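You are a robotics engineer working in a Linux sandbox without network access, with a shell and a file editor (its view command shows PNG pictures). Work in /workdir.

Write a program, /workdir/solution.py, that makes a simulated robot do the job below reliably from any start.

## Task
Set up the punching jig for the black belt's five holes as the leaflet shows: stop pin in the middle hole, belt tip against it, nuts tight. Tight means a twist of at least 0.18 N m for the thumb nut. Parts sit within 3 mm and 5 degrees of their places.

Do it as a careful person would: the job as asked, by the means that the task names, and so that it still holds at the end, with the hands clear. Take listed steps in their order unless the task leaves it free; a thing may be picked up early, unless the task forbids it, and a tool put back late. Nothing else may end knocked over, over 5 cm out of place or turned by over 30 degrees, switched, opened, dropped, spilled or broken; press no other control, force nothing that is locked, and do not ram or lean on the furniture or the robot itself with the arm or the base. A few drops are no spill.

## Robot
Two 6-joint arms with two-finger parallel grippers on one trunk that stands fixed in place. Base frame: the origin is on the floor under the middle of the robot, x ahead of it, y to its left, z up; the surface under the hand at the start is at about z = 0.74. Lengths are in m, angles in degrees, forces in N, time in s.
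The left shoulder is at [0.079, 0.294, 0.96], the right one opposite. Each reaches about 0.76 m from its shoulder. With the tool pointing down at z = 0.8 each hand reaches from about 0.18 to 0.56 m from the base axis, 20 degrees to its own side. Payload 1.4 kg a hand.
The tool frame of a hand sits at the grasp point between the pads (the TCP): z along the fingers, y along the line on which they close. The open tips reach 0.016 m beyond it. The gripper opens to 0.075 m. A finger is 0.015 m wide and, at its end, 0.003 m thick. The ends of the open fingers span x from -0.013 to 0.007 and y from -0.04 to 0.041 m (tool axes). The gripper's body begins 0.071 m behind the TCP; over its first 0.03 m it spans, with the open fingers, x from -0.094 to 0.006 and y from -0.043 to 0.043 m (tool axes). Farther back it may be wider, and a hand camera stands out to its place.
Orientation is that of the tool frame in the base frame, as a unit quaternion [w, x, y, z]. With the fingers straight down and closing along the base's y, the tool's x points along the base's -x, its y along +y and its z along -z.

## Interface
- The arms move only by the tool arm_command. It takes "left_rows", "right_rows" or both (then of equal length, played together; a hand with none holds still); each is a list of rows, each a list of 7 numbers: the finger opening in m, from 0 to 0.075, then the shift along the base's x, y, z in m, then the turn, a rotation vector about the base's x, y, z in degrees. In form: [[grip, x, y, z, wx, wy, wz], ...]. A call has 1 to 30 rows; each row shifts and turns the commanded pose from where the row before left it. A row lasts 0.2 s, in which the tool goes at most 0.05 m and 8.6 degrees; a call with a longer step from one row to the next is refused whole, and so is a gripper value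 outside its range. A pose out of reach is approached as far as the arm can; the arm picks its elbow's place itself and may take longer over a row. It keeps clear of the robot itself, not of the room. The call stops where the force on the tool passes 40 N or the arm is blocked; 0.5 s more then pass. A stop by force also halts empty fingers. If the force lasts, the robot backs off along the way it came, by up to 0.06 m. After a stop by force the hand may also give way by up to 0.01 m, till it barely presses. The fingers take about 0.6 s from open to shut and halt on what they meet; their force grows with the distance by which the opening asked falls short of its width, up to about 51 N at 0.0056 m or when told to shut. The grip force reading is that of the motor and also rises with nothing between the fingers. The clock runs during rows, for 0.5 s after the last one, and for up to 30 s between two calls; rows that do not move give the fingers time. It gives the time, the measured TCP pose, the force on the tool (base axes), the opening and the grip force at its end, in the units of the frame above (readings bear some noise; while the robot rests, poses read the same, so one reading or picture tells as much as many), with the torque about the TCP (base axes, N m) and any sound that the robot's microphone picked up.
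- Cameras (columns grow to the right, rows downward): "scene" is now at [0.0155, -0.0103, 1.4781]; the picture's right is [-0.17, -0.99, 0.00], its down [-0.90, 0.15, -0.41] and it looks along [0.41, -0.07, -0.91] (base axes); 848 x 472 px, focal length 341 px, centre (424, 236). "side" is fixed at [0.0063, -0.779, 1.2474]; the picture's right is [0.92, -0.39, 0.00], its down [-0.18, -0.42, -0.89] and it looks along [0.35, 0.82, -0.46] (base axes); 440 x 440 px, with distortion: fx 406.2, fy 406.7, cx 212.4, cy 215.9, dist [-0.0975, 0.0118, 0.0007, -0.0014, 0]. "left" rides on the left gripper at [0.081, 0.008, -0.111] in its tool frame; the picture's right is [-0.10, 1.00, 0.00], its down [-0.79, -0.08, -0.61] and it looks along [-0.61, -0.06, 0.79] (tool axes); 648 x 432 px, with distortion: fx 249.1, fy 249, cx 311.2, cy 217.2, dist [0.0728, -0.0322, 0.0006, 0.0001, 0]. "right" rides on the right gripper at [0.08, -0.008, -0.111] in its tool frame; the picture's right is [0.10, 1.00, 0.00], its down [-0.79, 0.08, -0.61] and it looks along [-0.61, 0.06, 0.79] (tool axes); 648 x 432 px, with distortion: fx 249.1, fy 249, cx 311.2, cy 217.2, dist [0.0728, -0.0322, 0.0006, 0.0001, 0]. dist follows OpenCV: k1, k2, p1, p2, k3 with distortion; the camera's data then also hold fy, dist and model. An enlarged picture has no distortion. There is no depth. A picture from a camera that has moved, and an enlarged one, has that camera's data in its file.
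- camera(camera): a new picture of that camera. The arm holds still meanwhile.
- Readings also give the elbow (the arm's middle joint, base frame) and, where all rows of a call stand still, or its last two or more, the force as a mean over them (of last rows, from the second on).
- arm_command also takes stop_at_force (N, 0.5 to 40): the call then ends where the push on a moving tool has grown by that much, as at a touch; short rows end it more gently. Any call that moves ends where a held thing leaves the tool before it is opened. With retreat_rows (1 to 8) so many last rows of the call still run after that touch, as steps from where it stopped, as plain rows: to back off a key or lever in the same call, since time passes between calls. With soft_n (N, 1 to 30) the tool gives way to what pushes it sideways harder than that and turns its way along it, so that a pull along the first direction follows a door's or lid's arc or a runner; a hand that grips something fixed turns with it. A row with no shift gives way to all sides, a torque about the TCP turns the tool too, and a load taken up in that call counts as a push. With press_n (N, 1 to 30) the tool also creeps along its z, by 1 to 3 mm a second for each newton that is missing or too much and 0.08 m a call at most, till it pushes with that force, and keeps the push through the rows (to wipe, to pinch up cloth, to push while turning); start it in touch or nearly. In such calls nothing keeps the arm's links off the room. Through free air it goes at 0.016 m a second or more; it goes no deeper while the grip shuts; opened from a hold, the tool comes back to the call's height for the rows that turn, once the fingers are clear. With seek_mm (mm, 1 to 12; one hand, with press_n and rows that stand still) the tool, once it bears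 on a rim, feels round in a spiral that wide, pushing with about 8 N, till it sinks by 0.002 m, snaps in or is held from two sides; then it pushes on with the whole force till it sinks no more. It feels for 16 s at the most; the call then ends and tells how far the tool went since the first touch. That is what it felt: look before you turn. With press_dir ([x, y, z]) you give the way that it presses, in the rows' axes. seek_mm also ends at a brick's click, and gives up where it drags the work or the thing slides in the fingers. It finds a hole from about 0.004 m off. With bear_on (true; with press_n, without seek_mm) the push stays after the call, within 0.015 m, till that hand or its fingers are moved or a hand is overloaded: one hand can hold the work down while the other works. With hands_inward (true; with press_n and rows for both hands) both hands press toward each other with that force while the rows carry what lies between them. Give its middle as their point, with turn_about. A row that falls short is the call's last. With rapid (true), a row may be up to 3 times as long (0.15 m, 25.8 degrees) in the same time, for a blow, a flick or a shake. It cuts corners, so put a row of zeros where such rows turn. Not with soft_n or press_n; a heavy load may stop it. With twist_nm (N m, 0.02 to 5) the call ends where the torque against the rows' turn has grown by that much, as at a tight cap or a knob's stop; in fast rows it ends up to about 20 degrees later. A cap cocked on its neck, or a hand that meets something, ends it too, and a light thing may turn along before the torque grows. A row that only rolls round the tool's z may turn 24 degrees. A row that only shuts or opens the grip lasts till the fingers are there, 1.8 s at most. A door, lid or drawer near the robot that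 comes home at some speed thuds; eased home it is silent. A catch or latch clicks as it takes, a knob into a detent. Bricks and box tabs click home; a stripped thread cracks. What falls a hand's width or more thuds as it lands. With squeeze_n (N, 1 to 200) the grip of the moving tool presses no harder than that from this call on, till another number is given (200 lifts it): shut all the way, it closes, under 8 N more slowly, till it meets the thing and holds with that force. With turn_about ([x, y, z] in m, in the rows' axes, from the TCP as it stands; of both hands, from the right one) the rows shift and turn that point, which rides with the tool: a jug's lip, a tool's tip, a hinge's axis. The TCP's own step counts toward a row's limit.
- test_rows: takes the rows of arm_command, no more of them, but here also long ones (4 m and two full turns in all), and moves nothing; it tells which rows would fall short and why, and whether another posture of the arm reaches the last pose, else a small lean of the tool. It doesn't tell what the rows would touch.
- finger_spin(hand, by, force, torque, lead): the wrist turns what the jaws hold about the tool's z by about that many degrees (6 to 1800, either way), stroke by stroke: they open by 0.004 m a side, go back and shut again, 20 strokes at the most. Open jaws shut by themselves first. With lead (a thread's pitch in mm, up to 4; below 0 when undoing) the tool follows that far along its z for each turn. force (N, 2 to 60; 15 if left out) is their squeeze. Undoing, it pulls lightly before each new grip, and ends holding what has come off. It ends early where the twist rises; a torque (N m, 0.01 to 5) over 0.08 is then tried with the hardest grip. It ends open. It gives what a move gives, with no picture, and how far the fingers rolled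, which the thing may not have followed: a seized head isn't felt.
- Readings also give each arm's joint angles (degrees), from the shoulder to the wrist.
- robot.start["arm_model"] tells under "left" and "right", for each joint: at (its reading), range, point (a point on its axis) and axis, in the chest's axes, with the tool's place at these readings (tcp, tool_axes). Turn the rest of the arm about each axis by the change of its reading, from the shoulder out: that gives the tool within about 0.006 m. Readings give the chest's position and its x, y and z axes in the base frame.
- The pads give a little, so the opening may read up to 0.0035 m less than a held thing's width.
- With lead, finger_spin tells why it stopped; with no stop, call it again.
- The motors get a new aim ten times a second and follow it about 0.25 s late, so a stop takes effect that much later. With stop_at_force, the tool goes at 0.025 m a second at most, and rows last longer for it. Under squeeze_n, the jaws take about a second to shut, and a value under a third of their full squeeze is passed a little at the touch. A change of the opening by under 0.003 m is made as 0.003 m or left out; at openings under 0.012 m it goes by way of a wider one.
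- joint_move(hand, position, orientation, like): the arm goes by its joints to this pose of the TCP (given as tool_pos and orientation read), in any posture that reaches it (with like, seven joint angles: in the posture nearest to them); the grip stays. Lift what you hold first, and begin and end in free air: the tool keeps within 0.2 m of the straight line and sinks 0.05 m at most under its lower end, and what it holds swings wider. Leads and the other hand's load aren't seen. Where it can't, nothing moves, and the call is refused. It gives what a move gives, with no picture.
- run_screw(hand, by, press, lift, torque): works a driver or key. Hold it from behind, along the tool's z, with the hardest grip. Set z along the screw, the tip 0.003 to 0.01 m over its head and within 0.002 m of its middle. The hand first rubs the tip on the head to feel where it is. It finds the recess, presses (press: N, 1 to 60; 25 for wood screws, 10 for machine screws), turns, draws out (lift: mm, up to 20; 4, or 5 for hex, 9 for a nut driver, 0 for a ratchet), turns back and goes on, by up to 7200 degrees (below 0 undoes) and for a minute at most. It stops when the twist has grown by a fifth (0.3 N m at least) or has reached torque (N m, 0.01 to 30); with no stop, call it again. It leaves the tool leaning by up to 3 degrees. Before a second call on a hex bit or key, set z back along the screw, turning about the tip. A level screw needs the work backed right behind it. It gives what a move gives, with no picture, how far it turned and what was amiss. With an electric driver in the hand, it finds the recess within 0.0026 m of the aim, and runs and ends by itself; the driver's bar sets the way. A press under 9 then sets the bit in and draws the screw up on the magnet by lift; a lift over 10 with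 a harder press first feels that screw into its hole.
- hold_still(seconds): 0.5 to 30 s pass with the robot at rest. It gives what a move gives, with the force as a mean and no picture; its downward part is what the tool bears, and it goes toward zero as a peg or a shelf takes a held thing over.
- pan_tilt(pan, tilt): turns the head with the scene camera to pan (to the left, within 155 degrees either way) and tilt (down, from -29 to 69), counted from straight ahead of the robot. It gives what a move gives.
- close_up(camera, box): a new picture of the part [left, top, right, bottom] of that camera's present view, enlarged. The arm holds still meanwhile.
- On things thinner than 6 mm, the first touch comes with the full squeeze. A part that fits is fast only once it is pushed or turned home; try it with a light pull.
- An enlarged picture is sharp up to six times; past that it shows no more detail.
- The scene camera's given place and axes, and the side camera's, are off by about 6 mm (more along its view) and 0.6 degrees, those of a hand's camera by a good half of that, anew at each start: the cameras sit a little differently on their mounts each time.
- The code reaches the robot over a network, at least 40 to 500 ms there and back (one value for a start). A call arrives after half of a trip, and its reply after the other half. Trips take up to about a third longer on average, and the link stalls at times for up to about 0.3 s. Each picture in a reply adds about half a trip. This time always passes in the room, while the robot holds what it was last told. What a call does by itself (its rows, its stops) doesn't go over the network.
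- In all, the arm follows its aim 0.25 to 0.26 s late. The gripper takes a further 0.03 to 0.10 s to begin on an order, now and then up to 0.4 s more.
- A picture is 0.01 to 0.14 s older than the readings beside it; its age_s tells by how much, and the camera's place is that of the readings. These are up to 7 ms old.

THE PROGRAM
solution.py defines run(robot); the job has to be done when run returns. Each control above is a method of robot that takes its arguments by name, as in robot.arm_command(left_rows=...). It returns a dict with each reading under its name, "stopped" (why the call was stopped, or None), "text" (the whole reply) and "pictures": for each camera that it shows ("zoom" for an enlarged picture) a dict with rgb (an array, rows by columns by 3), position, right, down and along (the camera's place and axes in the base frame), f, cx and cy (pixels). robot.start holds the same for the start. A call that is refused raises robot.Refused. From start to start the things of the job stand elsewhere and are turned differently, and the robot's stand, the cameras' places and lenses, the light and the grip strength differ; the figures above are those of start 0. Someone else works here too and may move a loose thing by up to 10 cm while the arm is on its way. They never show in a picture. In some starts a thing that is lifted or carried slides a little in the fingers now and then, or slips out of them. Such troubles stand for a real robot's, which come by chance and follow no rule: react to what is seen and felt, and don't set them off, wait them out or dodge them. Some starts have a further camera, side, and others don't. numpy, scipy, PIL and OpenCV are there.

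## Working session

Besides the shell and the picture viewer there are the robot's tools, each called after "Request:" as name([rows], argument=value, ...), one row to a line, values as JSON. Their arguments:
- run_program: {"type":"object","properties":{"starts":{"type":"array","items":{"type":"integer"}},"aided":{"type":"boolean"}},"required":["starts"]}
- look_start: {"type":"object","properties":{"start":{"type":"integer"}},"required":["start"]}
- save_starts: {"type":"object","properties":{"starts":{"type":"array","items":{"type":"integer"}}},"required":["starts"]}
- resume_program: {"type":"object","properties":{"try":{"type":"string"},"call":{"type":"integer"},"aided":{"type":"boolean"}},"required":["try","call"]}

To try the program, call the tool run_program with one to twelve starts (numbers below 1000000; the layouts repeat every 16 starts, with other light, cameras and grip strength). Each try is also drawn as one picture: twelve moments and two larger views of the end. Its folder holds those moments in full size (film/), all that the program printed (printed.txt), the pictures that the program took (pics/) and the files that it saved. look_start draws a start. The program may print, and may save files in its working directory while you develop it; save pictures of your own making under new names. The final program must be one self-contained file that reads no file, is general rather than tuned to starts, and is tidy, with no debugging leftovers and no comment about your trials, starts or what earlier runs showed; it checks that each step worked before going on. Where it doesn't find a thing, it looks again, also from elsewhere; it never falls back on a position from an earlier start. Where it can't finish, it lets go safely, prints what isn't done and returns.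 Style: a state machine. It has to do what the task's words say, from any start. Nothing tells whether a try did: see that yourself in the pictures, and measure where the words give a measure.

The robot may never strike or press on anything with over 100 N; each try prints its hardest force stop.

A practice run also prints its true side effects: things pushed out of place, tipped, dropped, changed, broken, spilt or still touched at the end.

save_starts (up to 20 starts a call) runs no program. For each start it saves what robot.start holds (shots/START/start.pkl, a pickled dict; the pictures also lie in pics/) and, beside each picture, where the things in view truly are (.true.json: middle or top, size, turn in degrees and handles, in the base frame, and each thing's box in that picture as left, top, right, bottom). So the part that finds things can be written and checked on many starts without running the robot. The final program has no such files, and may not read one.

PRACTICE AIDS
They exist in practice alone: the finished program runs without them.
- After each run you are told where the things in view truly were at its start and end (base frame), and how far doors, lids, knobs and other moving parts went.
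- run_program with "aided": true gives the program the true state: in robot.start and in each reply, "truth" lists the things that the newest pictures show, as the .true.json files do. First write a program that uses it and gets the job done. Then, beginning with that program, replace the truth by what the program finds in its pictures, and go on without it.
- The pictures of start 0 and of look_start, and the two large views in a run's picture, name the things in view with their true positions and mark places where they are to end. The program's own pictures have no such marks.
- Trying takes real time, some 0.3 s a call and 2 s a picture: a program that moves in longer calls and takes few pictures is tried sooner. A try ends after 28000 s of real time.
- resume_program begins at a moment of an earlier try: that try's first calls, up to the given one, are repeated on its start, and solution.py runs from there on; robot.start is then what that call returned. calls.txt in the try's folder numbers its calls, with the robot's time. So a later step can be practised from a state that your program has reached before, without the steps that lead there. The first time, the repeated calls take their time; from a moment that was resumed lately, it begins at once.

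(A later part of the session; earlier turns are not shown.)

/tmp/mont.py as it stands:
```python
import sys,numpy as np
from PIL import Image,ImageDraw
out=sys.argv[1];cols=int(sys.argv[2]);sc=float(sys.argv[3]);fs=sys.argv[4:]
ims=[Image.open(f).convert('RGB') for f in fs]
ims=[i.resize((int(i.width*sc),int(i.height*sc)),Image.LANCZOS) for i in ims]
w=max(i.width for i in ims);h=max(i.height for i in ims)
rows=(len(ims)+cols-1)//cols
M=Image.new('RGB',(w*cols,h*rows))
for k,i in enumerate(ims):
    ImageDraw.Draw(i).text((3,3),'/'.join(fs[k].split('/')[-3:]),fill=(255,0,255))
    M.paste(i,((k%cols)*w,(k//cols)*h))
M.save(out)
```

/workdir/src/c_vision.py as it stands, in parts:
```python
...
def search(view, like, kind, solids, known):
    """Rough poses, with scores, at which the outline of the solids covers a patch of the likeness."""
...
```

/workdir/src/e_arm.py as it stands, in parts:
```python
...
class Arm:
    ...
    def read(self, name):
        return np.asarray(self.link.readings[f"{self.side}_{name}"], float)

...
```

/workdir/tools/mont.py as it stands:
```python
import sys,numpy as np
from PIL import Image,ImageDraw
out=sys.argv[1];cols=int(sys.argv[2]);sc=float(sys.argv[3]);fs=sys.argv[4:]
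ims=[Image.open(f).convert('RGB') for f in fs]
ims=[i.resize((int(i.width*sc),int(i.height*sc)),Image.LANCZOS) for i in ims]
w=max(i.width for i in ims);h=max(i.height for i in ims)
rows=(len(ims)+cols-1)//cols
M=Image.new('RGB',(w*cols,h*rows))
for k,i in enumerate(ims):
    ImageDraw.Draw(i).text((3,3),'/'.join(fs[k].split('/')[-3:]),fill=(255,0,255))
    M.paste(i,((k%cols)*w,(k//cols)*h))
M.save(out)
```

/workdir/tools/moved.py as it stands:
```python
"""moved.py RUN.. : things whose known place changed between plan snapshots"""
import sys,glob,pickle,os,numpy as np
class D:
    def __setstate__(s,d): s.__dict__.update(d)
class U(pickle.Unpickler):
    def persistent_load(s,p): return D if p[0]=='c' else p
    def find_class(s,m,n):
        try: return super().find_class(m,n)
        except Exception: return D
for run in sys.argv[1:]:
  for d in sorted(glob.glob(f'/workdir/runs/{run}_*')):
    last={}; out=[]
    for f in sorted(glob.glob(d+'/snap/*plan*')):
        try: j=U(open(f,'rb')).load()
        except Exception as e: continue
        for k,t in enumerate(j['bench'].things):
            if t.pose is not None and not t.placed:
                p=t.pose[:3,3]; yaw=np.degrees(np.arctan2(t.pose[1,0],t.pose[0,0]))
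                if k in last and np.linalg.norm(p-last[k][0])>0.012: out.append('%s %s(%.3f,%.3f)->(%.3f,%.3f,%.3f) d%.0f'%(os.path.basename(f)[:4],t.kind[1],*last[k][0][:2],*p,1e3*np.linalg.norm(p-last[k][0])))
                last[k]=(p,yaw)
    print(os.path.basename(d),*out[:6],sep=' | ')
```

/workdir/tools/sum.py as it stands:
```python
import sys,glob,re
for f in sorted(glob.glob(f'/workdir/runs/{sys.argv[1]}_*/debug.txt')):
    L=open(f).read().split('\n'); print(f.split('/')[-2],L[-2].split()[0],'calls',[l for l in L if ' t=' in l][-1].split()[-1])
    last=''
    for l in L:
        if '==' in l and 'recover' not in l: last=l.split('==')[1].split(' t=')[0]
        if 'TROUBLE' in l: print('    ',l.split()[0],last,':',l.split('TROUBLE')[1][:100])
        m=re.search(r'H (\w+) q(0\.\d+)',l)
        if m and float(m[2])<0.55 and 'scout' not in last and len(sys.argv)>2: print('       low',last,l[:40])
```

Request:
run_program(starts=[100,101,102,103,104,105,106,107,108,109,110,111])

```text
start 100: the program ran to its end; ended at 1768 s after 977 calls; force stops 0; side effects: none; picture: runs/021_start100/film.png
truly, at the start (base frame, m): punching pad middle [0.453, 0.325, 0.745], turned -168.0 degrees; stop pin middle [0.323, -0.096, 0.754], turned -23.0 degrees; pointed belt blank middle [0.254, 0.01, 0.77], turned -96.0 degrees; punch guide middle [0.317, 0.251, 0.754], turned -83.0 degrees; drive punch middle [0.47, -0.233, 0.782], turned -90.0 degrees; drive punch middle [0.47, -0.269, 0.782], turned -90.0 degrees; drive punch middle [0.47, -0.305, 0.782], turned -90.0 degrees; drive punch middle [0.47, -0.341, 0.782], turned -90.0 degrees; drive punch middle [0.47, -0.377, 0.782], turned -90.0 degrees; striking bar middle [0.507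, 0.087, 0.749], turned 71.0 degrees; thumb nut middle [0.179, -0.148, 0.747], turned 133.0 degrees; thumb nut middle [0.373, -0.341, 0.747], turned -81.0 degrees; brass buckle prong middle [0.282, -0.554, 0.751], turned to -0.0 degrees (shut 0.0, open 75.0); brass buckle middle [0.287, -0.598, 0.744], turned -84.0 degrees; belt keeper middle [0.405, -0.57, 0.747], turned -75.0 degrees; leather washer middle [0.285, 0.433, 0.745], turned -90.0 degrees
truly, at the end (base frame, m): punching pad middle [0.395, -0.02, 0.755], turned 90.0 degrees; stop pin middle [0.395, 0.094, 0.765], turned 141.0 degrees; pointed belt blank middle [0.395, -0.04, 0.79], turned -90.0 degrees; punch guide middle [0.395, -0.019, 0.778], turned 90.0 degrees; drive punch middle [0.395, 0.025, 0.799], turned 120.0 degrees; drive punch middle [0.395, 0.002, 0.799], turned 120.0 degrees; drive punch middle [0.395, -0.019, 0.799], turned 120.0 degrees; drive punch middle [0.395, -0.041, 0.799], turned 105.0 degrees; drive punch middle [0.395, -0.063, 0.799], turned 120.0 degrees; striking bar middle [0.395, -0.019, 0.837], turned -90.0 degrees; thumb nut middle [0.364, -0.08, 0.799], turned -130.0 degrees; thumb nut middle [0.426, 0.04, 0.799], turned 134.0 degrees; brass buckle prong middle [0.282, -0.554, 0.751], turned to -0.0 degrees (shut 0.0, open 75.0); leather washer middle [0.285, 0.561, 0.745], turned -90.0 degrees; brass buckle middle [0.287, -0.598, 0.744], turned -84.0 degrees; leather washer middle [0.285, 0.497, 0.745], turned -90.0 degrees
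truly, parts that move: brass buckle prong turns from 0 (shut) to 75 (open) degrees: -0 at the start, -0 to -0 on the way, -0 at the end
approach: the stop pin is not where it was

start 101: the program ran to its end; ended at 1745 s after 952 calls; force stops 0; side effects: none; picture: runs/021_start101/film.png
truly, at the start (base frame, m): punching pad middle [0.55, 0.319, 0.745], turned -20.0 degrees; stop pin middle [0.484, -0.214, 0.754], turned -52.0 degrees; pointed belt blank middle [0.242, -0.071, 0.77], turned -85.0 degrees; punch guide middle [0.33, 0.174, 0.754], turned 5.0 degrees; drive punch middle [0.47, -0.283, 0.782], turned -90.0 degrees; drive punch middle [0.47, -0.319, 0.782], turned -90.0 degrees; drive punch middle [0.47, -0.355, 0.782], turned -90.0 degrees; drive punch middle [0.47, -0.391, 0.782], turned -90.0 degrees; drive punch middle [0.47, -0.427, 0.782], turned -90.0 degrees; striking bar middle [0.481, 0.199, 0.749], turned 27.0 degrees; thumb nut middle [0.286, -0.261, 0.747], turned -145.0 degrees; thumb nut middle [0.403, -0.362, 0.747], turned -6.0 degrees; brass buckle prong middle [0.282, -0.604, 0.751], turned to -0.0 degrees (shut 0.0, open 75.0); brass buckle middle [0.287, -0.648, 0.744], turned -84.0 degrees; belt keeper middle [0.405, -0.62, 0.747], turned -75.0 degrees; leather washer middle [0.285, 0.383, 0.745], turned -90.0 degrees
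truly, at the end (base frame, m): punching pad middle [0.395, -0.071, 0.755], turned -90.0 degrees; stop pin middle [0.395, 0.044, 0.765], turned 156.0 degrees; pointed belt blank middle [0.395, -0.09, 0.79], turned -90.0 degrees; punch guide middle [0.394, -0.07, 0.778], turned -90.0 degrees; drive punch middle [0.394, -0.026, 0.799], turned 120.0 degrees; drive punch middle [0.394, -0.048, 0.799], turned 119.0 degrees; drive punch middle [0.394, -0.07, 0.799], turned 119.0 degrees; drive punch middle [0.394, -0.092, 0.799], turned 105.0 degrees; drive punch middle [0.394, -0.114, 0.799], turned 105.0 degrees; striking bar middle [0.394, -0.07, 0.837], turned -90.0 degrees; thumb nut middle [0.426, -0.01, 0.799], turned 82.0 degrees; thumb nut middle [0.364, -0.13, 0.799], turned 162.0 degrees; brass buckle prong middle [0.282, -0.604, 0.751], turned to -0.0 degrees (shut 0.0, open 75.0); leather washer middle [0.285, 0.575, 0.745], turned -90.0 degrees; leather washer middle [0.285, 0.511, 0.745], turned -90.0 degrees; brass buckle middle [0.287, -0.648, 0.744], turned -84.0 degrees
truly, parts that move: brass buckle prong turns from 0 (shut) to 75 (open) degrees: -0 at the start, -0 to -0 on the way, -0 at the end
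grasp: the right arm was stopped: stopped in row 5 (right hand): the held thing left the tool; the commanded pose is now the measured one

start 102: the program ran to its end; ended at 1640 s after 917 calls; force stops 0; side effects: none; picture: runs/021_start102/film.png
truly, at the start (base frame, m): punching pad middle [0.529, 0.256, 0.745], turned 159.0 degrees; stop pin middle [0.539, -0.197, 0.754], turned 135.0 degrees; pointed belt blank middle [0.252, -0.105, 0.77], turned 91.0 degrees; punch guide middle [0.297, 0.203, 0.754], turned 122.0 degrees; drive punch middle [0.47, -0.283, 0.782], turned -90.0 degrees; drive punch middle [0.47, -0.319, 0.782], turned -90.0 degrees; drive punch middle [0.47, -0.355, 0.782], turned -90.0 degrees; drive punch middle [0.47, -0.391, 0.782], turned -90.0 degrees; drive punch middle [0.47, -0.427, 0.782], turned -90.0 degrees; striking bar middle [0.455, 0.143, 0.749], turned 135.0 degrees; thumb nut middle [0.27, -0.314, 0.747], turned 129.0 degrees; thumb nut middle [0.362, -0.445, 0.747], turned -104.0 degrees; brass buckle prong middle [0.282, -0.604, 0.751], turned to -0.0 degrees (shut 0.0, open 75.0); brass buckle middle [0.287, -0.648, 0.744], turned -84.0 degrees; belt keeper middle [0.405, -0.62, 0.747], turned -75.0 degrees; leather washer middle [0.285, 0.383, 0.745], turned -90.0 degrees
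truly, at the end (base frame, m): punching pad middle [0.395, -0.07, 0.755], turned 90.0 degrees; stop pin middle [0.395, 0.044, 0.765], turned -12.0 degrees; pointed belt blank middle [0.395, -0.09, 0.79], turned -90.0 degrees; punch guide middle [0.395, -0.07, 0.778], turned 90.0 degrees; drive punch middle [0.395, -0.026, 0.799], turned 120.0 degrees; drive punch middle [0.395, -0.048, 0.799], turned 120.0 degrees; drive punch middle [0.395, -0.07, 0.799], turned 105.0 degrees; drive punch middle [0.395, -0.092, 0.799], turned 105.0 degrees; drive punch middle [0.395, -0.114, 0.799], turned -45.0 degrees; striking bar middle [0.396, -0.07, 0.837], turned 90.0 degrees; thumb nut middle [0.426, -0.01, 0.799], turned -23.0 degrees; thumb nut middle [0.364, -0.13, 0.799], turned 110.0 degrees; leather washer middle [0.285, 0.575, 0.745], turned -90.0 degrees; brass buckle prong middle [0.282, -0.604, 0.751], turned to -0.0 degrees (shut 0.0, open 75.0); leather washer middle [0.285, 0.511, 0.745], turned -90.0 degrees; brass buckle middle [0.287, -0.648, 0.744], turned -84.0 degrees
truly, parts that move: brass buckle prong turns from 0 (shut) to 75 (open) degrees: -0 at the start, -0 to -0 on the way, -0 at the end
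grasp: the right arm was stopped: stopped in row 6 (right hand): the held thing left the tool; the commanded pose is now the measured one

start 103: the program ran to its end; ended at 1904 s after 1000 calls; force stops 0; side effects: none; picture: runs/021_start103/film.png
truly, at the start (base frame, m): punching pad middle [0.466, 0.227, 0.745], turned 22.0 degrees; stop pin middle [0.377, -0.163, 0.748], turned -177.0 degrees; pointed belt blank middle [0.25, 0.007, 0.77], turned -95.0 degrees; punch guide middle [0.259, 0.293, 0.754], turned -72.0 degrees; drive punch middle [0.47, -0.183, 0.782], turned -90.0 degrees; drive punch middle [0.47, -0.219, 0.782], turned -90.0 degrees; drive punch middle [0.47, -0.255, 0.782], turned -90.0 degrees; drive punch middle [0.47, -0.291, 0.782], turned -90.0 degrees; drive punch middle [0.47, -0.327, 0.782], turned -90.0 degrees; striking bar middle [0.52, 0.388, 0.749], turned 40.0 degrees; thumb nut middle [0.293, -0.182, 0.747], turned 180.0 degrees; thumb nut middle [0.356, -0.314, 0.747], turned -175.0 degrees; brass buckle prong middle [0.282, -0.504, 0.751], turned to -0.0 degrees (shut 0.0, open 75.0); brass buckle middle [0.287, -0.548, 0.744], turned -84.0 degrees; belt keeper middle [0.405, -0.52, 0.747], turned -75.0 degrees; leather washer middle [0.285, 0.483, 0.745], turned -90.0 degrees
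truly, at the end (base frame, m): punching pad middle [0.396, 0.03, 0.755], turned -90.0 degrees; stop pin middle [0.395, 0.144, 0.765], turned 176.0 degrees; pointed belt blank middle [0.395, 0.01, 0.79], turned -90.0 degrees; punch guide middle [0.395, 0.03, 0.778], turned -90.0 degrees; drive punch middle [0.395, 0.074, 0.799], turned 120.0 degrees; drive punch middle [0.395, 0.052, 0.799], turned 119.0 degrees; drive punch middle [0.395, 0.03, 0.799], turned 120.0 degrees; drive punch middle [0.394, 0.008, 0.799], turned 120.0 degrees; drive punch middle [0.394, -0.014, 0.799], turned 120.0 degrees; striking bar middle [0.395, 0.031, 0.837], turned -90.0 degrees; thumb nut middle [0.426, 0.09, 0.799], turned 166.0 degrees; thumb nut middle [0.364, -0.03, 0.799], turned 99.0 degrees; brass buckle prong middle [0.282, -0.504, 0.751], turned to -0.0 degrees (shut 0.0, open 75.0); brass buckle middle [0.287, -0.548, 0.744], turned -84.0 degrees; leather washer middle [0.285, 0.547, 0.745], turned -90.0 degrees; leather washer middle [0.285, 0.611, 0.745], turned -90.0 degrees
truly, parts that move: brass buckle prong turns from 0 (shut) to 75 (open) degrees: -0 at the start, -0 to -0 on the way, -0 at the end

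start 104: the program ran to its end; ended at 2466 s after 1388 calls; force stops 0; side effects: none; picture: runs/021_start104/film.png
truly, at the start (base frame, m): punching pad middle [0.56, 0.069, 0.745], turned -90.0 degrees; stop pin middle [0.418, -0.22, 0.754], turned 76.0 degrees; pointed belt blank middle [0.269, -0.053, 0.77], turned -112.0 degrees; punch guide middle [0.388, 0.225, 0.754], turned -91.0 degrees; drive punch middle [0.52, -0.233, 0.782], turned -90.0 degrees; drive punch middle [0.52, -0.269, 0.782], turned -90.0 degrees; drive punch middle [0.52, -0.305, 0.782], turned -90.0 degrees; drive punch middle [0.52, -0.341, 0.782], turned -90.0 degrees; drive punch middle [0.52, -0.377, 0.782], turned -90.0 degrees; striking bar middle [0.576, 0.319, 0.749], turned 56.0 degrees; thumb nut middle [0.393, -0.339, 0.747], turned -40.0 degrees; thumb nut middle [0.323, -0.283, 0.747], turned -72.0 degrees; leather washer middle [0.335, 0.433, 0.745], turned -90.0 degrees; leather washer middle [0.41, 0.433, 0.745], turned -90.0 degrees; brass pommel middle [0.485, 0.433, 0.749], turned -90.0 degrees; leather washer middle [0.335, 0.497, 0.745], turned -90.0 degrees
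truly, at the end (base frame, m): punching pad middle [0.445, -0.02, 0.755], turned -90.0 degrees; stop pin middle [0.445, 0.094, 0.765], turned 2.0 degrees; pointed belt blank middle [0.445, -0.04, 0.79], turned -90.0 degrees; punch guide middle [0.445, -0.021, 0.778], turned -90.0 degrees; drive punch middle [0.52, -0.233, 0.782], turned -90.0 degrees; drive punch middle [0.52, -0.269, 0.782], turned -90.0 degrees; drive punch middle [0.52, -0.305, 0.782], turned -90.0 degrees; drive punch middle [0.52, -0.341, 0.782], turned -90.0 degrees; drive punch middle [0.52, -0.377, 0.782], turned -90.0 degrees; striking bar middle [0.576, 0.319, 0.749], turned 56.0 degrees; thumb nut middle [0.277, 1.032, 0.753], turned 93.0 degrees; thumb nut middle [0.476, 0.04, 0.799], turned 46.0 degrees; brass buckle prong middle [0.332, -0.554, 0.751], turned to -0.0 degrees (shut 0.0, open 75.0); leather washer middle [0.335, 0.561, 0.745], turned -90.0 degrees; leather washer middle [0.335, 0.625, 0.745], turned -90.0 degrees; leather washer middle [0.335, 0.497, 0.745], turned -90.0 degrees
truly, parts that move: brass buckle prong turns from 0 (shut) to 75 (open) degrees: -0 at the start, -0 to -0 on the way, -0 at the end
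check: the thumb nut does not sit right
approach: the thumb nut is not where it was
check: the thumb nut does not sit right
plan: no way was found to take the thumb nut to its place
plan: no way was found to take the thumb nut to its place
scout: the thumb nut is not to be seen
approach: the thumb nut is not where it was
plan: no way was found to take the thumb nut to its place
approach: the thumb nut is not where it was
plan: no way was found to take the thumb nut to its place
scout: the thumb nut is not to be seen
scout: the thumb nut is not to be seen
not done: placing the thumb nut
not done: placing the punch
not done: placing the punch
not done: placing the punch
not done: placing the punch
not done: placing the punch
not done: placing the striking bar

start 105: the simulator could not run this start; take another

start 106: the program ran to its end; ended at 845 s after 508 calls; force stops 0; side effects: none; picture: runs/021_start106/film.png
truly, at the start (base frame, m): punching pad middle [0.456, 0.126, 0.745], turned -142.0 degrees; stop pin middle [0.368, -0.416, 0.754], turned -1.0 degrees; pointed belt blank middle [0.581, -0.47, 0.77], turned 131.0 degrees; punch guide middle [0.251, -0.057, 0.754], turned -100.0 degrees; drive punch middle [0.47, -0.333, 0.782], turned -90.0 degrees; drive punch middle [0.47, -0.369, 0.782], turned -90.0 degrees; drive punch middle [0.47, -0.405, 0.782], turned -90.0 degrees; drive punch middle [0.47, -0.441, 0.782], turned -90.0 degrees; drive punch middle [0.47, -0.477, 0.782], turned -90.0 degrees; striking bar middle [0.484, 0.231, 0.749], turned -151.0 degrees; thumb nut middle [0.188, -0.232, 0.747], turned -122.0 degrees; thumb nut middle [0.374, -0.46, 0.747], turned 106.0 degrees; leather washer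 middle [0.285, 0.333, 0.745], turned -90.0 degrees; leather washer middle [0.36, 0.333, 0.745], turned -90.0 degrees; brass pommel middle [0.435, 0.333, 0.749], turned -90.0 degrees; leather washer middle [0.285, 0.397, 0.745], turned -90.0 degrees
truly, at the end (base frame, m): punching pad middle [0.395, -0.12, 0.755], turned 90.0 degrees; stop pin middle [0.395, -0.006, 0.765], turned -119.0 degrees; pointed belt blank middle [0.395, -0.14, 0.79], turned -90.0 degrees; punch guide middle [0.395, -0.12, 0.778], turned -90.0 degrees; drive punch middle [0.47, -0.333, 0.782], turned -90.0 degrees; drive punch middle [0.47, -0.369, 0.782], turned -90.0 degrees; drive punch middle [0.47, -0.405, 0.782], turned -90.0 degrees; drive punch middle [0.47, -0.441, 0.782], turned -90.0 degrees; drive punch middle [0.47, -0.477, 0.782], turned -90.0 degrees; striking bar middle [0.484, 0.231, 0.749], turned -151.0 degrees; thumb nut middle [0.188, -0.232, 0.747], turned -122.0 degrees; thumb nut middle [0.426, -0.06, 0.799], turned -74.0 degrees; leather washer middle [0.285, 0.525, 0.745], turned -90.0 degrees; leather washer middle [0.285, 0.461, 0.745], turned -90.0 degrees; brass buckle prong middle [0.282, -0.654, 0.751], turned to -0.0 degrees (shut 0.0, open 75.0); brass buckle middle [0.287, -0.698, 0.744], turned -84.0 degrees
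truly, parts that move: brass buckle prong turns from 0 (shut) to 75 (open) degrees: -0 at the start, -0 to -0 on the way, -0 at the end
plan: no way was found to take the thumb nut to its place
plan: no way was found to take the thumb nut to its place
plan: no way was found to take the thumb nut to its place
plan: no way was found to take the thumb nut to its place
plan: no way was found to take the thumb nut to its place
plan: no way was found to take the thumb nut to its place
plan: no way was found to take the thumb nut to its place
plan: no way was found to take the thumb nut to its place
plan: no way was found to take the thumb nut to its place
plan: no way was found to take the thumb nut to its place
plan: no way was found to take the thumb nut to its place
plan: no way was found to take the thumb nut to its place
not done: placing the thumb nut
not done: placing the punch
not done: placing the punch
not done: placing the punch
not done: placing the punch
not done: placing the punch
not done: placing the striking bar

start 107: the simulator could not run this start; take another

start 108: the simulator could not run this start; take another

start 109: the program ran to its end; ended at 1901 s after 1034 calls; force stops 0; side effects: none; picture: runs/021_start109/film.png
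truly, at the start (base frame, m): punching pad middle [0.526, 0.142, 0.745], turned -88.0 degrees; stop pin middle [0.488, -0.391, 0.754], turned 11.0 degrees; pointed belt blank middle [0.317, -0.132, 0.77], turned -106.0 degrees; punch guide middle [0.35, 0.094, 0.754], turned -93.0 degrees; drive punch middle [0.57, -0.333, 0.782], turned -90.0 degrees; drive punch middle [0.57, -0.369, 0.782], turned -90.0 degrees; drive punch middle [0.57, -0.405, 0.782], turned -90.0 degrees; drive punch middle [0.57, -0.441, 0.782], turned -90.0 degrees; drive punch middle [0.57, -0.477, 0.782], turned -90.0 degrees; striking bar middle [0.578, 0.115, 0.749], turned -91.0 degrees; thumb nut middle [0.422, -0.148, 0.747], turned -169.0 degrees; thumb nut middle [0.32, -0.433, 0.747], turned 164.0 degrees; brass buckle prong middle [0.382, -0.654, 0.751], turned to -0.0 degrees (shut 0.0, open 75.0); leather washer middle [0.385, 0.333, 0.745], turned -90.0 degrees; brass buckle middle [0.387, -0.698, 0.744], turned -84.0 degrees; leather washer middle [0.46, 0.333, 0.745], turned -90.0 degrees
truly, at the end (base frame, m): punching pad middle [0.496, -0.121, 0.755], turned -90.0 degrees; stop pin middle [0.495, -0.006, 0.765], turned -98.0 degrees; pointed belt blank middle [0.495, -0.14, 0.79], turned -90.0 degrees; punch guide middle [0.495, -0.12, 0.778], turned -90.0 degrees; drive punch middle [0.495, -0.076, 0.799], turned -59.0 degrees; drive punch middle [0.495, -0.098, 0.799], turned 45.0 degrees; drive punch middle [0.495, -0.12, 0.799], turned 46.0 degrees; drive punch middle [0.495, -0.142, 0.799], turned 31.0 degrees; drive punch middle [0.495, -0.164, 0.799], turned 57.0 degrees; striking bar middle [0.496, -0.12, 0.837], turned -90.0 degrees; thumb nut middle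 [0.526, -0.06, 0.799], turned 160.0 degrees; thumb nut middle [0.464, -0.18, 0.799], turned 49.0 degrees; leather washer middle [0.385, 0.525, 0.745], turned -90.0 degrees; leather washer middle [0.385, 0.461, 0.745], turned -90.0 degrees; brass buckle prong middle [0.382, -0.654, 0.751], turned to -0.0 degrees (shut 0.0, open 75.0); brass buckle middle [0.387, -0.698, 0.744], turned -84.0 degrees
truly, parts that move: brass buckle prong turns from 0 (shut) to 75 (open) degrees: -0 at the start, -0 to -0 on the way, -0 at the end

start 110: the program ran to its end; ended at 1620 s after 963 calls; force stops 0; side effects: none; picture: runs/021_start110/film.png
truly, at the start (base frame, m): punching pad middle [0.482, 0.05, 0.745], turned 101.0 degrees; stop pin middle [0.25, -0.144, 0.754], turned -117.0 degrees; pointed belt blank middle [0.221, 0.007, 0.77], turned -74.0 degrees; punch guide middle [0.331, 0.273, 0.754], turned 160.0 degrees; drive punch middle [0.47, -0.233, 0.782], turned -90.0 degrees; drive punch middle [0.47, -0.269, 0.782], turned -90.0 degrees; drive punch middle [0.47, -0.305, 0.782], turned -90.0 degrees; drive punch middle [0.47, -0.341, 0.782], turned -90.0 degrees; drive punch middle [0.47, -0.377, 0.782], turned -90.0 degrees; striking bar middle [0.485, 0.293, 0.749], turned -34.0 degrees; thumb nut middle [0.286, -0.257, 0.747], turned 36.0 degrees; thumb nut middle [0.187, -0.26, 0.747], turned -59.0 degrees; leather washer middle [0.36, 0.433, 0.745], turned -90.0 degrees; leather washer middle [0.285, 0.433, 0.745], turned -90.0 degrees; brass pommel middle [0.435, 0.433, 0.749], turned -90.0 degrees; punching leaflet middle [0.667, -0.068, 0.873], turned -77.0 degrees
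truly, at the end (base frame, m): punching pad middle [0.396, -0.02, 0.755], turned 90.0 degrees; stop pin middle [0.395, 0.094, 0.765], turned -100.0 degrees; pointed belt blank middle [0.396, -0.04, 0.79], turned -90.0 degrees; punch guide middle [0.394, -0.02, 0.778], turned 90.0 degrees; drive punch middle [0.395, 0.024, 0.799], turned 120.0 degrees; drive punch middle [0.395, 0.002, 0.799], turned 120.0 degrees; drive punch middle [0.395, -0.02, 0.799], turned 120.0 degrees; drive punch middle [0.395, -0.042, 0.799], turned 106.0 degrees; drive punch middle [0.395, -0.064, 0.799], turned 121.0 degrees; striking bar middle [0.395, -0.02, 0.837], turned -90.0 degrees; thumb nut middle [0.426, 0.04, 0.799], turned -51.0 degrees; thumb nut middle [0.364, -0.08, 0.799], turned 22.0 degrees; brass buckle prong middle [0.282, -0.554, 0.751], turned to -0.0 degrees (shut 0.0, open 75.0); brass buckle middle [0.287, -0.598, 0.744], turned -84.0 degrees; leather washer middle [0.285, 0.561, 0.745], turned -90.0 degrees; leather washer middle [0.285, 0.497, 0.745], turned -90.0 degrees
truly, parts that move: brass buckle prong turns from 0 (shut) to 75 (open) degrees: -0 at the start, -0 to -0 on the way, -0 at the end

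start 111: the program ran to its end; ended at 1641 s after 1031 calls; force stops 0; side effects: none; picture: runs/021_start111/film.png
truly, at the start (base frame, m): punching pad middle [0.603, 0.074, 0.745], turned -65.0 degrees; stop pin middle [0.429, -0.249, 0.754], turned 14.0 degrees; pointed belt blank middle [0.319, -0.12, 0.77], turned -89.0 degrees; punch guide middle [0.361, 0.178, 0.754], turned -69.0 degrees; drive punch middle [0.57, -0.283, 0.782], turned -90.0 degrees; drive punch middle [0.57, -0.319, 0.782], turned -90.0 degrees; drive punch middle [0.57, -0.355, 0.782], turned -90.0 degrees; drive punch middle [0.57, -0.391, 0.782], turned -90.0 degrees; drive punch middle [0.57, -0.427, 0.782], turned -90.0 degrees; striking bar middle [0.61, 0.291, 0.749], turned 115.0 degrees; thumb nut middle [0.382, -0.19, 0.747], turned 37.0 degrees; thumb nut middle [0.345, -0.346, 0.747], turned 47.0 degrees; brass buckle prong middle [0.382, -0.604, 0.751], turned to -0.0 degrees (shut 0.0, open 75.0); brass buckle middle [0.387, -0.648, 0.744], turned -84.0 degrees; leather washer middle [0.385, 0.383, 0.745], turned -90.0 degrees; belt keeper middle [0.505, -0.62, 0.747], turned -75.0 degrees
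truly, at the end (base frame, m): punching pad middle [0.495, -0.07, 0.755], turned -90.0 degrees; stop pin middle [0.495, 0.044, 0.765], turned 44.0 degrees; pointed belt blank middle [0.495, -0.09, 0.79], turned -90.0 degrees; punch guide middle [0.495, -0.07, 0.778], turned -90.0 degrees; drive punch middle [0.495, -0.026, 0.799], turned 90.0 degrees; drive punch middle [0.495, -0.048, 0.799], turned 90.0 degrees; drive punch middle [0.495, -0.07, 0.799], turned 91.0 degrees; drive punch middle [0.495, -0.092, 0.799], turned 90.0 degrees; drive punch middle [0.495, -0.114, 0.799], turned 59.0 degrees; striking bar middle [0.494, -0.07, 0.837], turned 90.0 degrees; thumb nut middle [0.464, -0.13, 0.799], turned -109.0 degrees; thumb nut middle [0.526, -0.01, 0.799], turned 20.0 degrees; brass buckle prong middle [0.382, -0.604, 0.751], turned to -0.0 degrees (shut 0.0, open 75.0); leather washer middle [0.385, 0.575, 0.745], turned -90.0 degrees; leather washer middle [0.385, 0.511, 0.745], turned -90.0 degrees; brass buckle middle [0.387, -0.648, 0.744], turned -84.0 degrees
truly, parts that move: brass buckle prong turns from 0 (shut) to 75 (open) degrees: -0 at the start, -0 to -0 on the way, -0 at the end
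```

```bash
cd /workdir; free -m; cat /sys/fs/cgroup/memory.max /sys/fs/cgroup/memory.events 2>/dev/null; ls runs | grep 021; for s in 105 107 108; do ls runs/021_start$s 2>/dev/null| head -20 | tr '\n' ' '; tail -2 runs/021_start$s/debug.txt; done; df -h /workdir | tail -1; du -sh runs; python tools/sum.py 021; python tools/moved.py 021
```

```text
               total        used        free      shared  buff/cache   available
Mem:            3984         379        2572          13        1285        3605
Swap:              0           0           0
021_start100
021_start101
021_start102
021_start103
021_start104
021_start105
021_start106
021_start107
021_start108
021_start109
021_start110
021_start111
debug.txt fits pics printed.txt snap solution.py 982   settle 1 calls, left [ 0.2   1.09 -0.33  0.07  0.16  0.  ]
985 == plan striking bar t=1503
debug.txt fits pics printed.txt snap solution.py 1006   settle 2 calls, left [-0.45  0.46 -1.    0.35  0.05  0.2 ]
1006 == align striking bar t=1578
debug.txt fits pics printed.txt snap solution.py 954     step [ 0.  0. -5.] short [-0.37  0.17 -0.2 ] F [-2.8 -1.1  0.2] T [ 0.01  0.04 -0.01]
955     step [ 0.  0. -5.] short [-0.08 -0.02 -1.  ] F [ 0.7 -0.2  0.5] T [-0.01  0.08  0.01]
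/dev/vda        252G   13G   69G  16% /
11G	runs
021_start100 977 calls t=1766
     119  approach stop pin :  the stop pin is not where it was
021_start101 952 calls t=1743
     188  grasp belt :  the right arm was stopped: stopped in row 5 (right hand): the held thing left the tool; the command
021_start102 917 calls t=1638
     298  grasp thumb nut :  the right arm was stopped: stopped in row 6 (right hand): the held thing left the tool; the command
021_start103 1000 calls t=1901
021_start104 1388 calls t=2455
     504  check thumb nut :  the thumb nut does not sit right
     518  approach thumb nut :  the thumb nut is not where it was
     572  check thumb nut :  the thumb nut does not sit right
     624  plan thumb nut :  no way was found to take the thumb nut to its place
     673  plan thumb nut :  no way was found to take the thumb nut to its place
     793  scout thumb nut :  the thumb nut is not to be seen
     944  approach thumb nut :  the thumb nut is not where it was
     1014  plan thumb nut :  no way was found to take the thumb nut to its place
     1090  approach thumb nut :  the thumb nut is not where it was
     1140  plan thumb nut :  no way was found to take the thumb nut to its place
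     1255  scout thumb nut :  the thumb nut is not to be seen
     1372  scout thumb nut :  the thumb nut is not to be seen
021_start105 985 calls t=1503
     239  approach guide :  the guide is not where it was
021_start106 508 calls t=788
     444  plan thumb nut :  no way was found to take the thumb nut to its place
     454  plan thumb nut :  no way was found to take the thumb nut to its place
     459  plan thumb nut :  no way was found to take the thumb nut to its place
     464  plan thumb nut :  no way was found to take the thumb nut to its place
     469  plan thumb nut :  no way was found to take the thumb nut to its place
     474  plan thumb nut :  no way was found to take the thumb nut to its place
     479  plan thumb nut :  no way was found to take the thumb nut to its place
     484  plan thumb nut :  no way was found to take the thumb nut to its place
     489  plan thumb nut :  no way was found to take the thumb nut to its place
     494  plan thumb nut :  no way was found to take the thumb nut to its place
     499  plan thumb nut :  no way was found to take the thumb nut to its place
     504  plan thumb nut :  no way was found to take the thumb nut to its place
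021_start107 1006 calls t=1578
021_start108 955 calls t=1454
     70  approach pad :  the pad is not where it was
     539  check thumb nut :  the thumb nut does not sit right
     588  check thumb nut :  the thumb nut does not sit right
021_start109 1034 calls t=1897
021_start110 963 calls t=1619
021_start111 1031 calls t=1639
021_start100 | 0133 stop pin(0.337,-0.094)->(0.285,-0.167,0.748) d90 | 0179 stop pin(0.285,-0.167)->(0.310,-0.200,0.748) d41
021_start101
021_start102
021_start103 | 0158 stop pin(0.371,-0.159)->(0.310,-0.050,0.748) d125
021_start104 | 0513 thumb nut(0.389,-0.350)->(0.406,-0.084,0.798) d272 | 0624 thumb nut(0.406,-0.084)->(0.468,0.610,0.753) d697 | 0859 thumb nut(0.469,0.610)->(0.476,0.478,0.747) d132 | 1040 thumb nut(0.478,0.471)->(0.473,0.605,0.747) d134
021_start105 | 0250 guide(0.375,0.307)->(0.417,0.251,0.754) d70
021_start106
021_start107 | 0171 stop pin(0.461,-0.270)->(0.360,0.150,0.748) d432
021_start108 | 0081 pad(0.456,0.238)->(0.536,0.298,0.745) d100 | 0550 thumb nut(0.456,-0.380)->(0.352,-0.021,0.747) d374 | 0597 thumb nut(0.352,-0.021)->(0.412,-0.072,0.799) d95
021_start109
021_start110
021_start111
```

```bash
cd /workdir && n=$(grep -n "TROUBLE" runs/021_start104/debug.txt | head -1 | cut -d: -f1); sed -n "$((n-28)),$((n+75))p" runs/021_start104/debug.txt | cut -c1-150 | grep -v settle
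```

```text
477 == grasp thumb nut t=861
478     step [-0.03 -0.15 -5.  ] short [ 0.18  0.05 -0.71] F [-1.3  0.7  1.7] T [-0.01 -0.01  0.01]
479     step [ 0.05 -0.07 -5.  ] short [-0.24  0.23  0.19] F [-3.   1.1  1.5] T [ 0.03 -0.02 -0.01]
480     step [-0.06  0.05 -5.  ] short [-0.15  0.25 -0.01] F [-1.1  0.3  1.1] T [ 0.    0.05 -0.03]
481     step [-0.1   0.13 -1.5 ] short [ 0.2   0.03 -0.11] F [-0.2  0.5  0.7] T [ 0.01  0.   -0.03]
481   lower -> 0.3 off [-0.06 -0.22  0.29]
484   fit 120 H nut q0.74 163 [ 0.26  0.12  0.32 -0.11  0.39 -0.  ]
484    grip 0.0245 53.4 None Tz 0.01
484 == carry thumb nut t=870
487 == align thumb nut t=876
489   fit 121 H jig q0.70 1624 [-1.21  1.39 -0.55 -0.07 -0.2   0.07]
489   fit 122 H nut q0.83 252 [ 0.19 -0.32 -0.34 -0.73 -0.38  0.  ]
493   fit 123 H jig q0.69 1587 [ 0.38 -0.47  0.01  0.05 -0.01 -0.13]
493   fit 124 H nut q0.86 252 [ 0.01  0.01 -0.02 -0.16 -0.08  0.  ]
493 == insert thumb nut t=880
494     step [ 0.01 -0.26 -2.67] short [-0.35 -0.88 -0.42] F [-1.9 -0.6  0.6] T [-0.07  0.02  0.01]
495     step [-0.13 -0.51 -1.5 ] short [0.   0.27 0.5 ] F [-0.9  0.4  0.6] T [ 0.   -0.02 -0.04]
496     step [ 0.   0.  -1.5] short [-0.18 -0.11 -0.29] F [ 0.7 -0.1  2.3] T [-0.06 -0.01 -0.02]
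497     step [ 0.   0.  -1.5] short [ 0.11 -0.01 -1.19] F [-0.7 -0.5  3.3] T [-0.07 -0.02 -0.01]
498     step [ 0.   0.  -1.5] short [ 0.22 -0.12 -1.28] F [1.7 1.  5.9] T [-0.09 -0.01  0.03]
499     step [0.   0.   1.68] short [ 0.11 -0.31  1.3 ] F [2.2 0.3 4. ] T [-0.1   0.01  0.04]
499   lower -> 0.2 off [-0.07  1.05  0.56]
499 == release thumb nut t=889
502 == check thumb nut t=894
503   fit 125 H jig q0.69 971 [ 0.02  0.24  0.35  0.08  0.02 -0.11]
504   fit 126 H nut q0.12 273 [-0.93 -2.45  0.47 -0.2   0.19  0.  ]
504    TROUBLE the thumb nut does not sit right
504 == recover thumb nut t=894
507 == survey thumb nut t=900
512   fit 127 S bar q0.00 0 [0. 0. 0. 0. 0. 0.]
513   fit 128 S nut q0.66 188 [-7.12  7.17 -1.2  -0.02  0.05  0.01]
513   fit 129 S nut q0.70 193 [-3.    7.41 -0.72 -0.04  0.08 -0.  ]
513   guesses thumb nut ['0.70@0.408,-0.090', '0.70@0.409,-0.091'] -> [ 0.41 -0.08  0.8 ]
513 == plan thumb nut t=908
515    plan right tilt -0 pinch [0.  0.  1.5] open 0.04 final True [ 26.  39.  92.  49.  -0. -86.] [ 25.  38.  93.  49.  -0. -85.]
515 == approach thumb nut t=908
518   fit 130 H nut q0.45 283 [-0.32 -2.7  -1.66  0.1  -0.04 -0.  ]
518    TROUBLE the thumb nut is not where it was
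518 == recover thumb nut t=921
521 == survey thumb nut t=926
526   fit 131 S bar q0.00 0 [0. 0. 0. 0. 0. 0.]
527   fit 132 S nut q0.68 194 [-0.01  0.01  0.01 -0.03  0.07 -0.  ]
527   guesses thumb nut ['0.70@0.406,-0.084', '0.70@0.409,-0.091'] -> [ 0.41 -0.08  0.8 ]
527 == plan thumb nut t=935
529    plan right tilt -0 pinch [0.  0.  1.5] open 0.04 final True [ 26.  41.  89.  51.  -0. -71.] [ 25.  41.  89.  51.  -0. -70.]
529 == approach thumb nut t=935
532   fit 133 H nut q0.49 272 [ 0.45 -2.22 -1.95 -0.04  0.07 -0.  ]
538   fit 134 H nut q0.46 257 [ 0.38  0.27  1.32 -0.01 -0.16 -0.  ]
540 == grasp thumb nut t=958
541     step [ 0.11  0.15 -5.  ] short [ 0.02 -0.43 -1.29] F [-1.8 -0.6  0. ] T [ 0.03 -0.02 -0.03]
542     step [ 0.07 -0.08 -5.  ] short [-0.01  0.82 -1.21] F [-0.5 -0.5  1.8] T [ 0.    0.03 -0.01]
543     step [ 0.04  0.28 -5.  ] short [-0.74 -0.6   0.12] F [-0.2  0.2  0.8] T [0.02 0.   0.02]
544     step [-0.27 -0.07 -2.17] short [0.73 0.54 0.61] F [0.1 0.1 0.7] T [0.   0.01 0.  ]
544   lower -> 0.4 off [-0.32 -0.43  0.39]
547   fit 135 H nut q0.34 163 [-0.61  0.84 -0.16 -0.4  -0.42  0.  ]
547    grip 0.0245 52.4 None Tz 0.01
547 == carry thumb nut t=966
549 == align thumb nut t=969
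551   fit 136 H jig q0.69 1756 [ 0.43 -0.52 -0.55 -0.05 -0.14 -0.1 ]
551   fit 137 H nut q0.45 274 [-0.43  1.03 -0.09 -2.45 -2.47  0.  ]
556   fit 138 H jig q0.67 1699 [-0.92  0.7   0.1  -0.03  0.    0.04]
556   fit 139 H nut q0.44 267 [-0.05  0.01  0.1  -0.08 -0.09  0.  ]
560   fit 140 H jig q0.67 1685 [-0.25  0.4   0.24 -0.04 -0.01  0.06]
560   fit 141 H nut q0.44 264 [-0.05  0.03  0.09 -0.04 -0.06  0.  ]
560 == insert thumb nut t=978
561     step [-0.01  0.33 -2.75] short [-0.57 -0.38 -1.41] F [0.3 0.1 0.8] T [-0.01  0.01  0.02]
562     step [-0.24  0.05 -1.5 ] short [-0.31  0.33 -0.41] F [ 0.3 -0.2  0.6] T [-0.02  0.    0.01]
563     step [-0.27  0.16 -1.5 ] short [0.86 0.15 0.79] F [-0.7 -0.9  0.5] T [-0.04  0.    0.01]
564     step [ 0.   0.  -1.5] short [-0.28  0.38 -0.3 ] F [0.2 0.1 1.7] T [-0.01 -0.01  0.04]
565     step [ 0.   0.  -1.5] short [ 1.53 -1.11  0.34] F [ 3.7  1.3 -0.1] T [-0.02  0.01 -0.02]
566     step [ 0.   0.  -1.5] short [ 0.42 -0.31 -0.3 ] F [0.9 0.9 0.3] T [ 0.   -0.01  0.02]
567     step [ 0.   0.  -1.5] short [ 0.23 -1.4  -0.07] F [-0.1 -0.3  1. ] T [0.04 0.04 0.01]
567   lower -> -4.1 off [-2.36  2.06 -4.14]
567 == release thumb nut t=988
570 == check thumb nut t=993
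571   fit 142 H jig q0.72 999 [-0.26 -0.49 -0.4  -0.06  0.05 -0.  ]
572   fit 143 H nut q0.08 273 [ 1.46 -3.    1.86  0.01  0.03 -0.  ]
572    TROUBLE the thumb nut does not sit right
572 == recover thumb nut t=993
575 == survey thumb nut t=999
581   fit 144 S bar q0.00 0 [0. 0. 0. 0. 0. 0.]
582   fit 145 S nut q0.19 188 [-7.02 -0.1  -0.94 -0.01 -0.04 -0.03]
582   fit 146 S nut q0.19 193 [-7.71  1.66 -1.08 -0.01 -0.04 -0.  ]
582   guesses thumb nut ['0.70@0.406,-0.089', '0.70@0.409,-0.091'] -> None
583   fit 147 S nut q0.18 180 [ 0.2  -3.91  0.47  0.85  0.23 -2.09]
583   fit 148 S nut q0.18 179 [ 0.17 -3.75  0.42  0.75  0.2  -2.05]
583   fit 149 S nut q0.22 139 [-0.23 -4.88  0.51  0.21 -0.78  2.92]
583   fit 150 S nut q0.18 89 [-2.53 -5.67 -0.72 -0.01  0.01  1.13]
583   fit 151 S nut q0.21 142 [ 0.91  1.34  0.27 -0.    0.12  2.36]
583   fit 152 S nut q0.15 139 [-2.83 -6.84 -0.49  0.58 -1.04  2.49]
583   fit 153 S nut q0.19 205 [ 2.43 -6.52  1.93 -0.   -1.01 -0.97]
583   fit 154 S nut q0.20 108 [ 1.08  6.12  0.85 -1.66 -0.54 -9.21]
```

```bash
cd /workdir && cat > tools/nuts.py <<'EOF'
import sys,glob,re
for run in sys.argv[1:]:
  for f in sorted(glob.glob(f'/workdir/runs/{run}_*/debug.txt')):
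    L=open(f).read().split('\n')
    for i,l in enumerate(L):
        if '== insert thumb nut' in l:
            j=i+1
            while j<len(L) and 'lower ->' not in L[j]: j+=1
            if j>=len(L)-8: continue
            res=' '.join(L[j:j+8]); 
            if '== check' not in res: continue
            m=re.search(r'H nut (q\S+) \d+ (\[.*?\])',res)
            F=re.search(r'F (\[.*?\]) T (\[.*?\])',L[j-2]); F2=re.search(r'F (\[.*?\])',L[j-1])
            print(f.split('/')[-2][:12].ljust(12),l.split()[0].ljust(4),'BAD' if 'TROUBLE' in res else 'ok ',L[j].split('->')[1].ljust(30),'F',F[1].ljust(18),F2[1].ljust(18),m[1],m[2][:18])
EOF
python tools/nuts.py 018 020 021; cd runs/021_start104/fits; python /workdir/tools/mont.py /tmp/m.png 2 0.6 124_nut.jpg 141_nut.jpg 125_jig.jpg 134_nut.jpg
```

```text
018_start1   384  ok   -1.6 off [-1.04  0.83 -0.65]  F [-1.4 -1.3  5. ]   [-3.7 -1.8  0.5]   q0.67 [ 0.28 -0.31 -0.69
018_start1   550  BAD  0.0 off [-0.6  -0.07  0.41]   F [-1.5 -0.8  6. ]   [-0.7 -1.   4. ]   q0.54 [-2.96  0.82 -0.4 
018_start1   621  ok   -0.9 off [-0.05  0.66 -0.78]  F [-0.6 -0.4  4.4]   [-2.7 -1.2  3.4]   q0.67 [ 0.54 -0.49 -0.57
018_start10  361  ok   -1.6 off [ 0.17 -0.95 -0.91]  F [1.7 0.1 4.9]      [-2.1 -1.  -2.1]   q0.72 [ 0.06 -0.96 -1.26
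018_start10  577  ok   -0.0 off [ 0.14 -1.23  0.53]  F [-1.2  0.6  3.9]   [1.2 1.9 0.7]      q0.59 [-0.31  0.    0.72
018_start13  410  ok   -1.2 off [ 0.67  0.52 -0.74]  F [4.  2.1 5. ]      [2.4 1.  0.6]      q0.71 [ 0.66  0.12 -0.33
018_start13  589  ok   -1.4 off [ 0.1  -0.28 -1.22]  F [-2.2 -1.1  5. ]   [ 2.8 -0.2  4.7]   q0.70 [ 0.11  0.44  1.45
018_start15  331  ok   -1.8 off [ 1.62  1.49 -1.47]  F [4.1 1.9 4.5]      [1.8 1.8 2.6]      q0.75 [ 0.72  1.12 -1.14
018_start15  528  ok   -1.7 off [-0.39  0.71 -1.51]  F [3.9 1.1 5.8]      [2.1 0.5 4.4]      q0.71 [-0.28  0.86  0.39
018_start3   321  ok   -1.2 off [-0.32 -0.22 -0.81]  F [3.9 0.6 6.8]      [1.7 1.  4.3]      q0.74 [-0.08 -0.53  0.15
018_start3   453  ok   -1.4 off [-0.12 -0.1  -1.08]  F [-1.1 -1.1  6.5]   [-1.  -0.5  3.1]   q0.73 [-0.31 -0.29  0.63
018_start4   342  ok   -0.9 off [ 0.07 -0.54 -0.37]  F [3.1 1.4 4.6]      [ 0.  -0.7 -0.4]   q0.72 [ 0.19 -0.41  0.09
018_start4   506  ok   -0.6 off [ 0.19 -0.32 -0.09]  F [-1.2  2.5  5.3]   [-1.7 -2.2  0.6]   q0.60 [ 0.01 -0.12  0.12
018_start7   617  ok   -1.4 off [ 0.08 -0.76 -1.12]  F [ 2.1 -0.6  8.1]   [-2.8  0.4  3.2]   q0.76 [ 0.02 -0.71 -0.23
018_start7   778  ok   -2.1 off [-0.46 -0.21 -1.56]  F [1.6 0.2 6.8]      [3.2 1.5 3.8]      q0.70 [ 0.23 -0.43  0.03
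020_start6   395  ok   -1.7 off [ 0.09 -0.06 -1.51]  F [-1.8 -0.9  4.4]   [-4.7 -3.2  0.6]   q0.74 [ 0.31 -0.84 -0.44
020_start6   551  BAD  -0.7 off [-0.87  0.37 -0.21]  F [-0.1 -1.3  9.7]   [-1.1 -1.6  3.2]   q0.58 [-2.74  2.24  1.12
020_start6   600  ok   -0.2 off [-1.06 -0.53  0.24]  F [ 0.1 -0.6  4.1]   [-1.9 -0.3  0.8]   q0.69 [-0.05 -0.19  0.17
021_start100 383  ok   -1.8 off [ 0.41 -0.57 -1.21]  F [-2.  -1.8  4.3]   [-1.8 -1.6 -0.5]   q0.74 [ 0.22 -0.44 -0.18
021_start100 532  ok   -0.3 off [ 0.89 -1.13  0.56]  F [-0.8  4.2  7.7]   [0.4 2.6 1.9]      q0.52 [ 0.29 -0.4   1.03
021_start101 348  ok   -2.3 off [ 0.56 -0.52 -1.8 ]  F [1.  0.4 4.8]      [-5.  -3.2 -1.1]   q0.76 [ 0.09 -0.43  0.14
021_start101 490  ok   -1.6 off [-0.03 -0.28 -1.48]  F [ 0.9 -0.3  6.5]   [-0.8 -1.2  3.2]   q0.72 [-0.04 -0.3   0.3 
021_start102 331  ok   -1.1 off [ 0.14 -0.26 -0.88]  F [3.3 1.8 5.8]      [2.  0.2 3.8]      q0.76 [ 0.17 -0.6  -0.12
021_start102 478  ok   -1.7 off [ 0.19 -0.38 -1.52]  F [-1.3 -2.6  7.5]   [-1.3 -0.5  5.9]   q0.70 [ 0.22 -0.35  0.32
021_start103 377  ok   -1.2 off [ 0.51 -0.3  -0.61]  F [-1.7  0.2  5. ]   [-1.6 -0.5  0. ]   q0.73 [ 0.17 -0.33  0.16
021_start103 516  ok   -2.0 off [ 0.33 -0.29 -1.72]  F [ 0.2 -1.4  8.1]   [-0.2 -1.   4. ]   q0.70 [ 0.5  -0.57 -0.41
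021_start104 341  ok   -1.3 off [ 0.29 -1.13 -0.37]  F [-0.6  0.4  4.7]   [1.8 2.4 1.8]      q0.56 [ 0.21 -0.36  0.  
021_start104 493  BAD  0.2 off [-0.07  1.05  0.56]   F [1.7 1.  5.9]      [2.2 0.3 4. ]      q0.12 [-0.93 -2.45  0.47
021_start104 560  BAD  -4.1 off [-2.36  2.06 -4.14]  F [0.9 0.9 0.3]      [-0.1 -0.3  1. ]   q0.08 [ 1.46 -3.    1.86
021_start105 341  ok   -2.4 off [-0.72  0.2  -1.68]  F [1.2 2.4 5.1]      [ 0.2 -0.6  0.2]   q0.72 [ 0.29 -0.34  0.48
021_start105 508  ok   -1.4 off [-0.02  0.15 -1.03]  F [0.8 0.3 7.8]      [1.5 1.3 3.8]      q0.70 [ 0.57 -0.69 -0.16
021_start106 323  ok   -1.8 off [ 0.2 -1.  -1.5]     F [2.2 2.  4.5]      [1.4 1.3 1.6]      q0.73 [ 0.09 -0.97 -0.91
021_start107 390  ok   -1.8 off [-0.31 -0.38 -1.  ]  F [0.6 1.8 5.5]      [-3.5 -3.4  0.2]   q0.73 [ 0.07 -0.18  0.18
021_start107 544  ok   -1.5 off [-0.41  0.26 -1.09]  F [1.5 0.4 4.6]      [-0.8 -1.3  0.3]   q0.68 [ 0.37 -0.29 -0.14
021_start108 344  ok   -3.2 off [-0.03 -1.09 -2.6 ]  F [0.9 2.4 6.2]      [-3.8 -3.4  0.9]   q0.70 [ 0.65  0.24  0.82
021_start108 528  BAD  0.7 off [-0.53  1.16  1.03]   F [3.4 0.1 6.8]      [-0.9 -0.9  3.5]   q0.10 [-2.36  0.57 -0.39
021_start108 577  BAD  0.1 off [-0.21  0.55  0.32]   F [3.  1.5 6.6]      [-1.3 -0.1  1.4]   q0.54 [-1.99  1.91  0.17
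021_start108 627  ok   -0.9 off [ 0.35 -0.51 -0.71]  F [2.  0.5 4.8]      [-2.  -1.5  1.1]   q0.68 [ 0.37 -0.71  0.43
021_start109 362  ok   -1.1 off [ 0.86 -0.28 -0.55]  F [1.4 0.  5.1]      [1.3 0.2 1.3]      q0.72 [ 0.52 -0.34 -0.29
021_start109 557  ok   -1.6 off [ 0.4  -0.62 -1.49]  F [ 0.5 -0.5  6. ]   [3.  0.7 4.5]      q0.67 [ 0.21  0.31  1.02
021_start110 329  ok   -2.5 off [ 0.12 -0.4  -1.97]  F [-0.7 -0.9  5.8]   [0.8 0.1 2.6]      q0.75 [ 0.36 -0.69 -0.5 
021_start110 504  ok   0.5 off [ 0.59 -0.92  1.14]   F [1.4 3.7 5.4]      [-1.4 -2.9 -0.4]   q0.51 [ 0.08 -0.37  1.13
021_start111 340  ok   -2.2 off [ 1.91  1.03 -1.5 ]  F [3.7 2.9 5.4]      [-0.5  0.5 -0.4]   q0.72 [ 0.99  1.08 -0.66
021_start111 536  ok   -1.2 off [ 0.04  1.02 -1.  ]  F [2.6 0.4 7.4]      [2.7 0.4 5. ]      q0.69 [ 0.35 -0.09  0.6 
```

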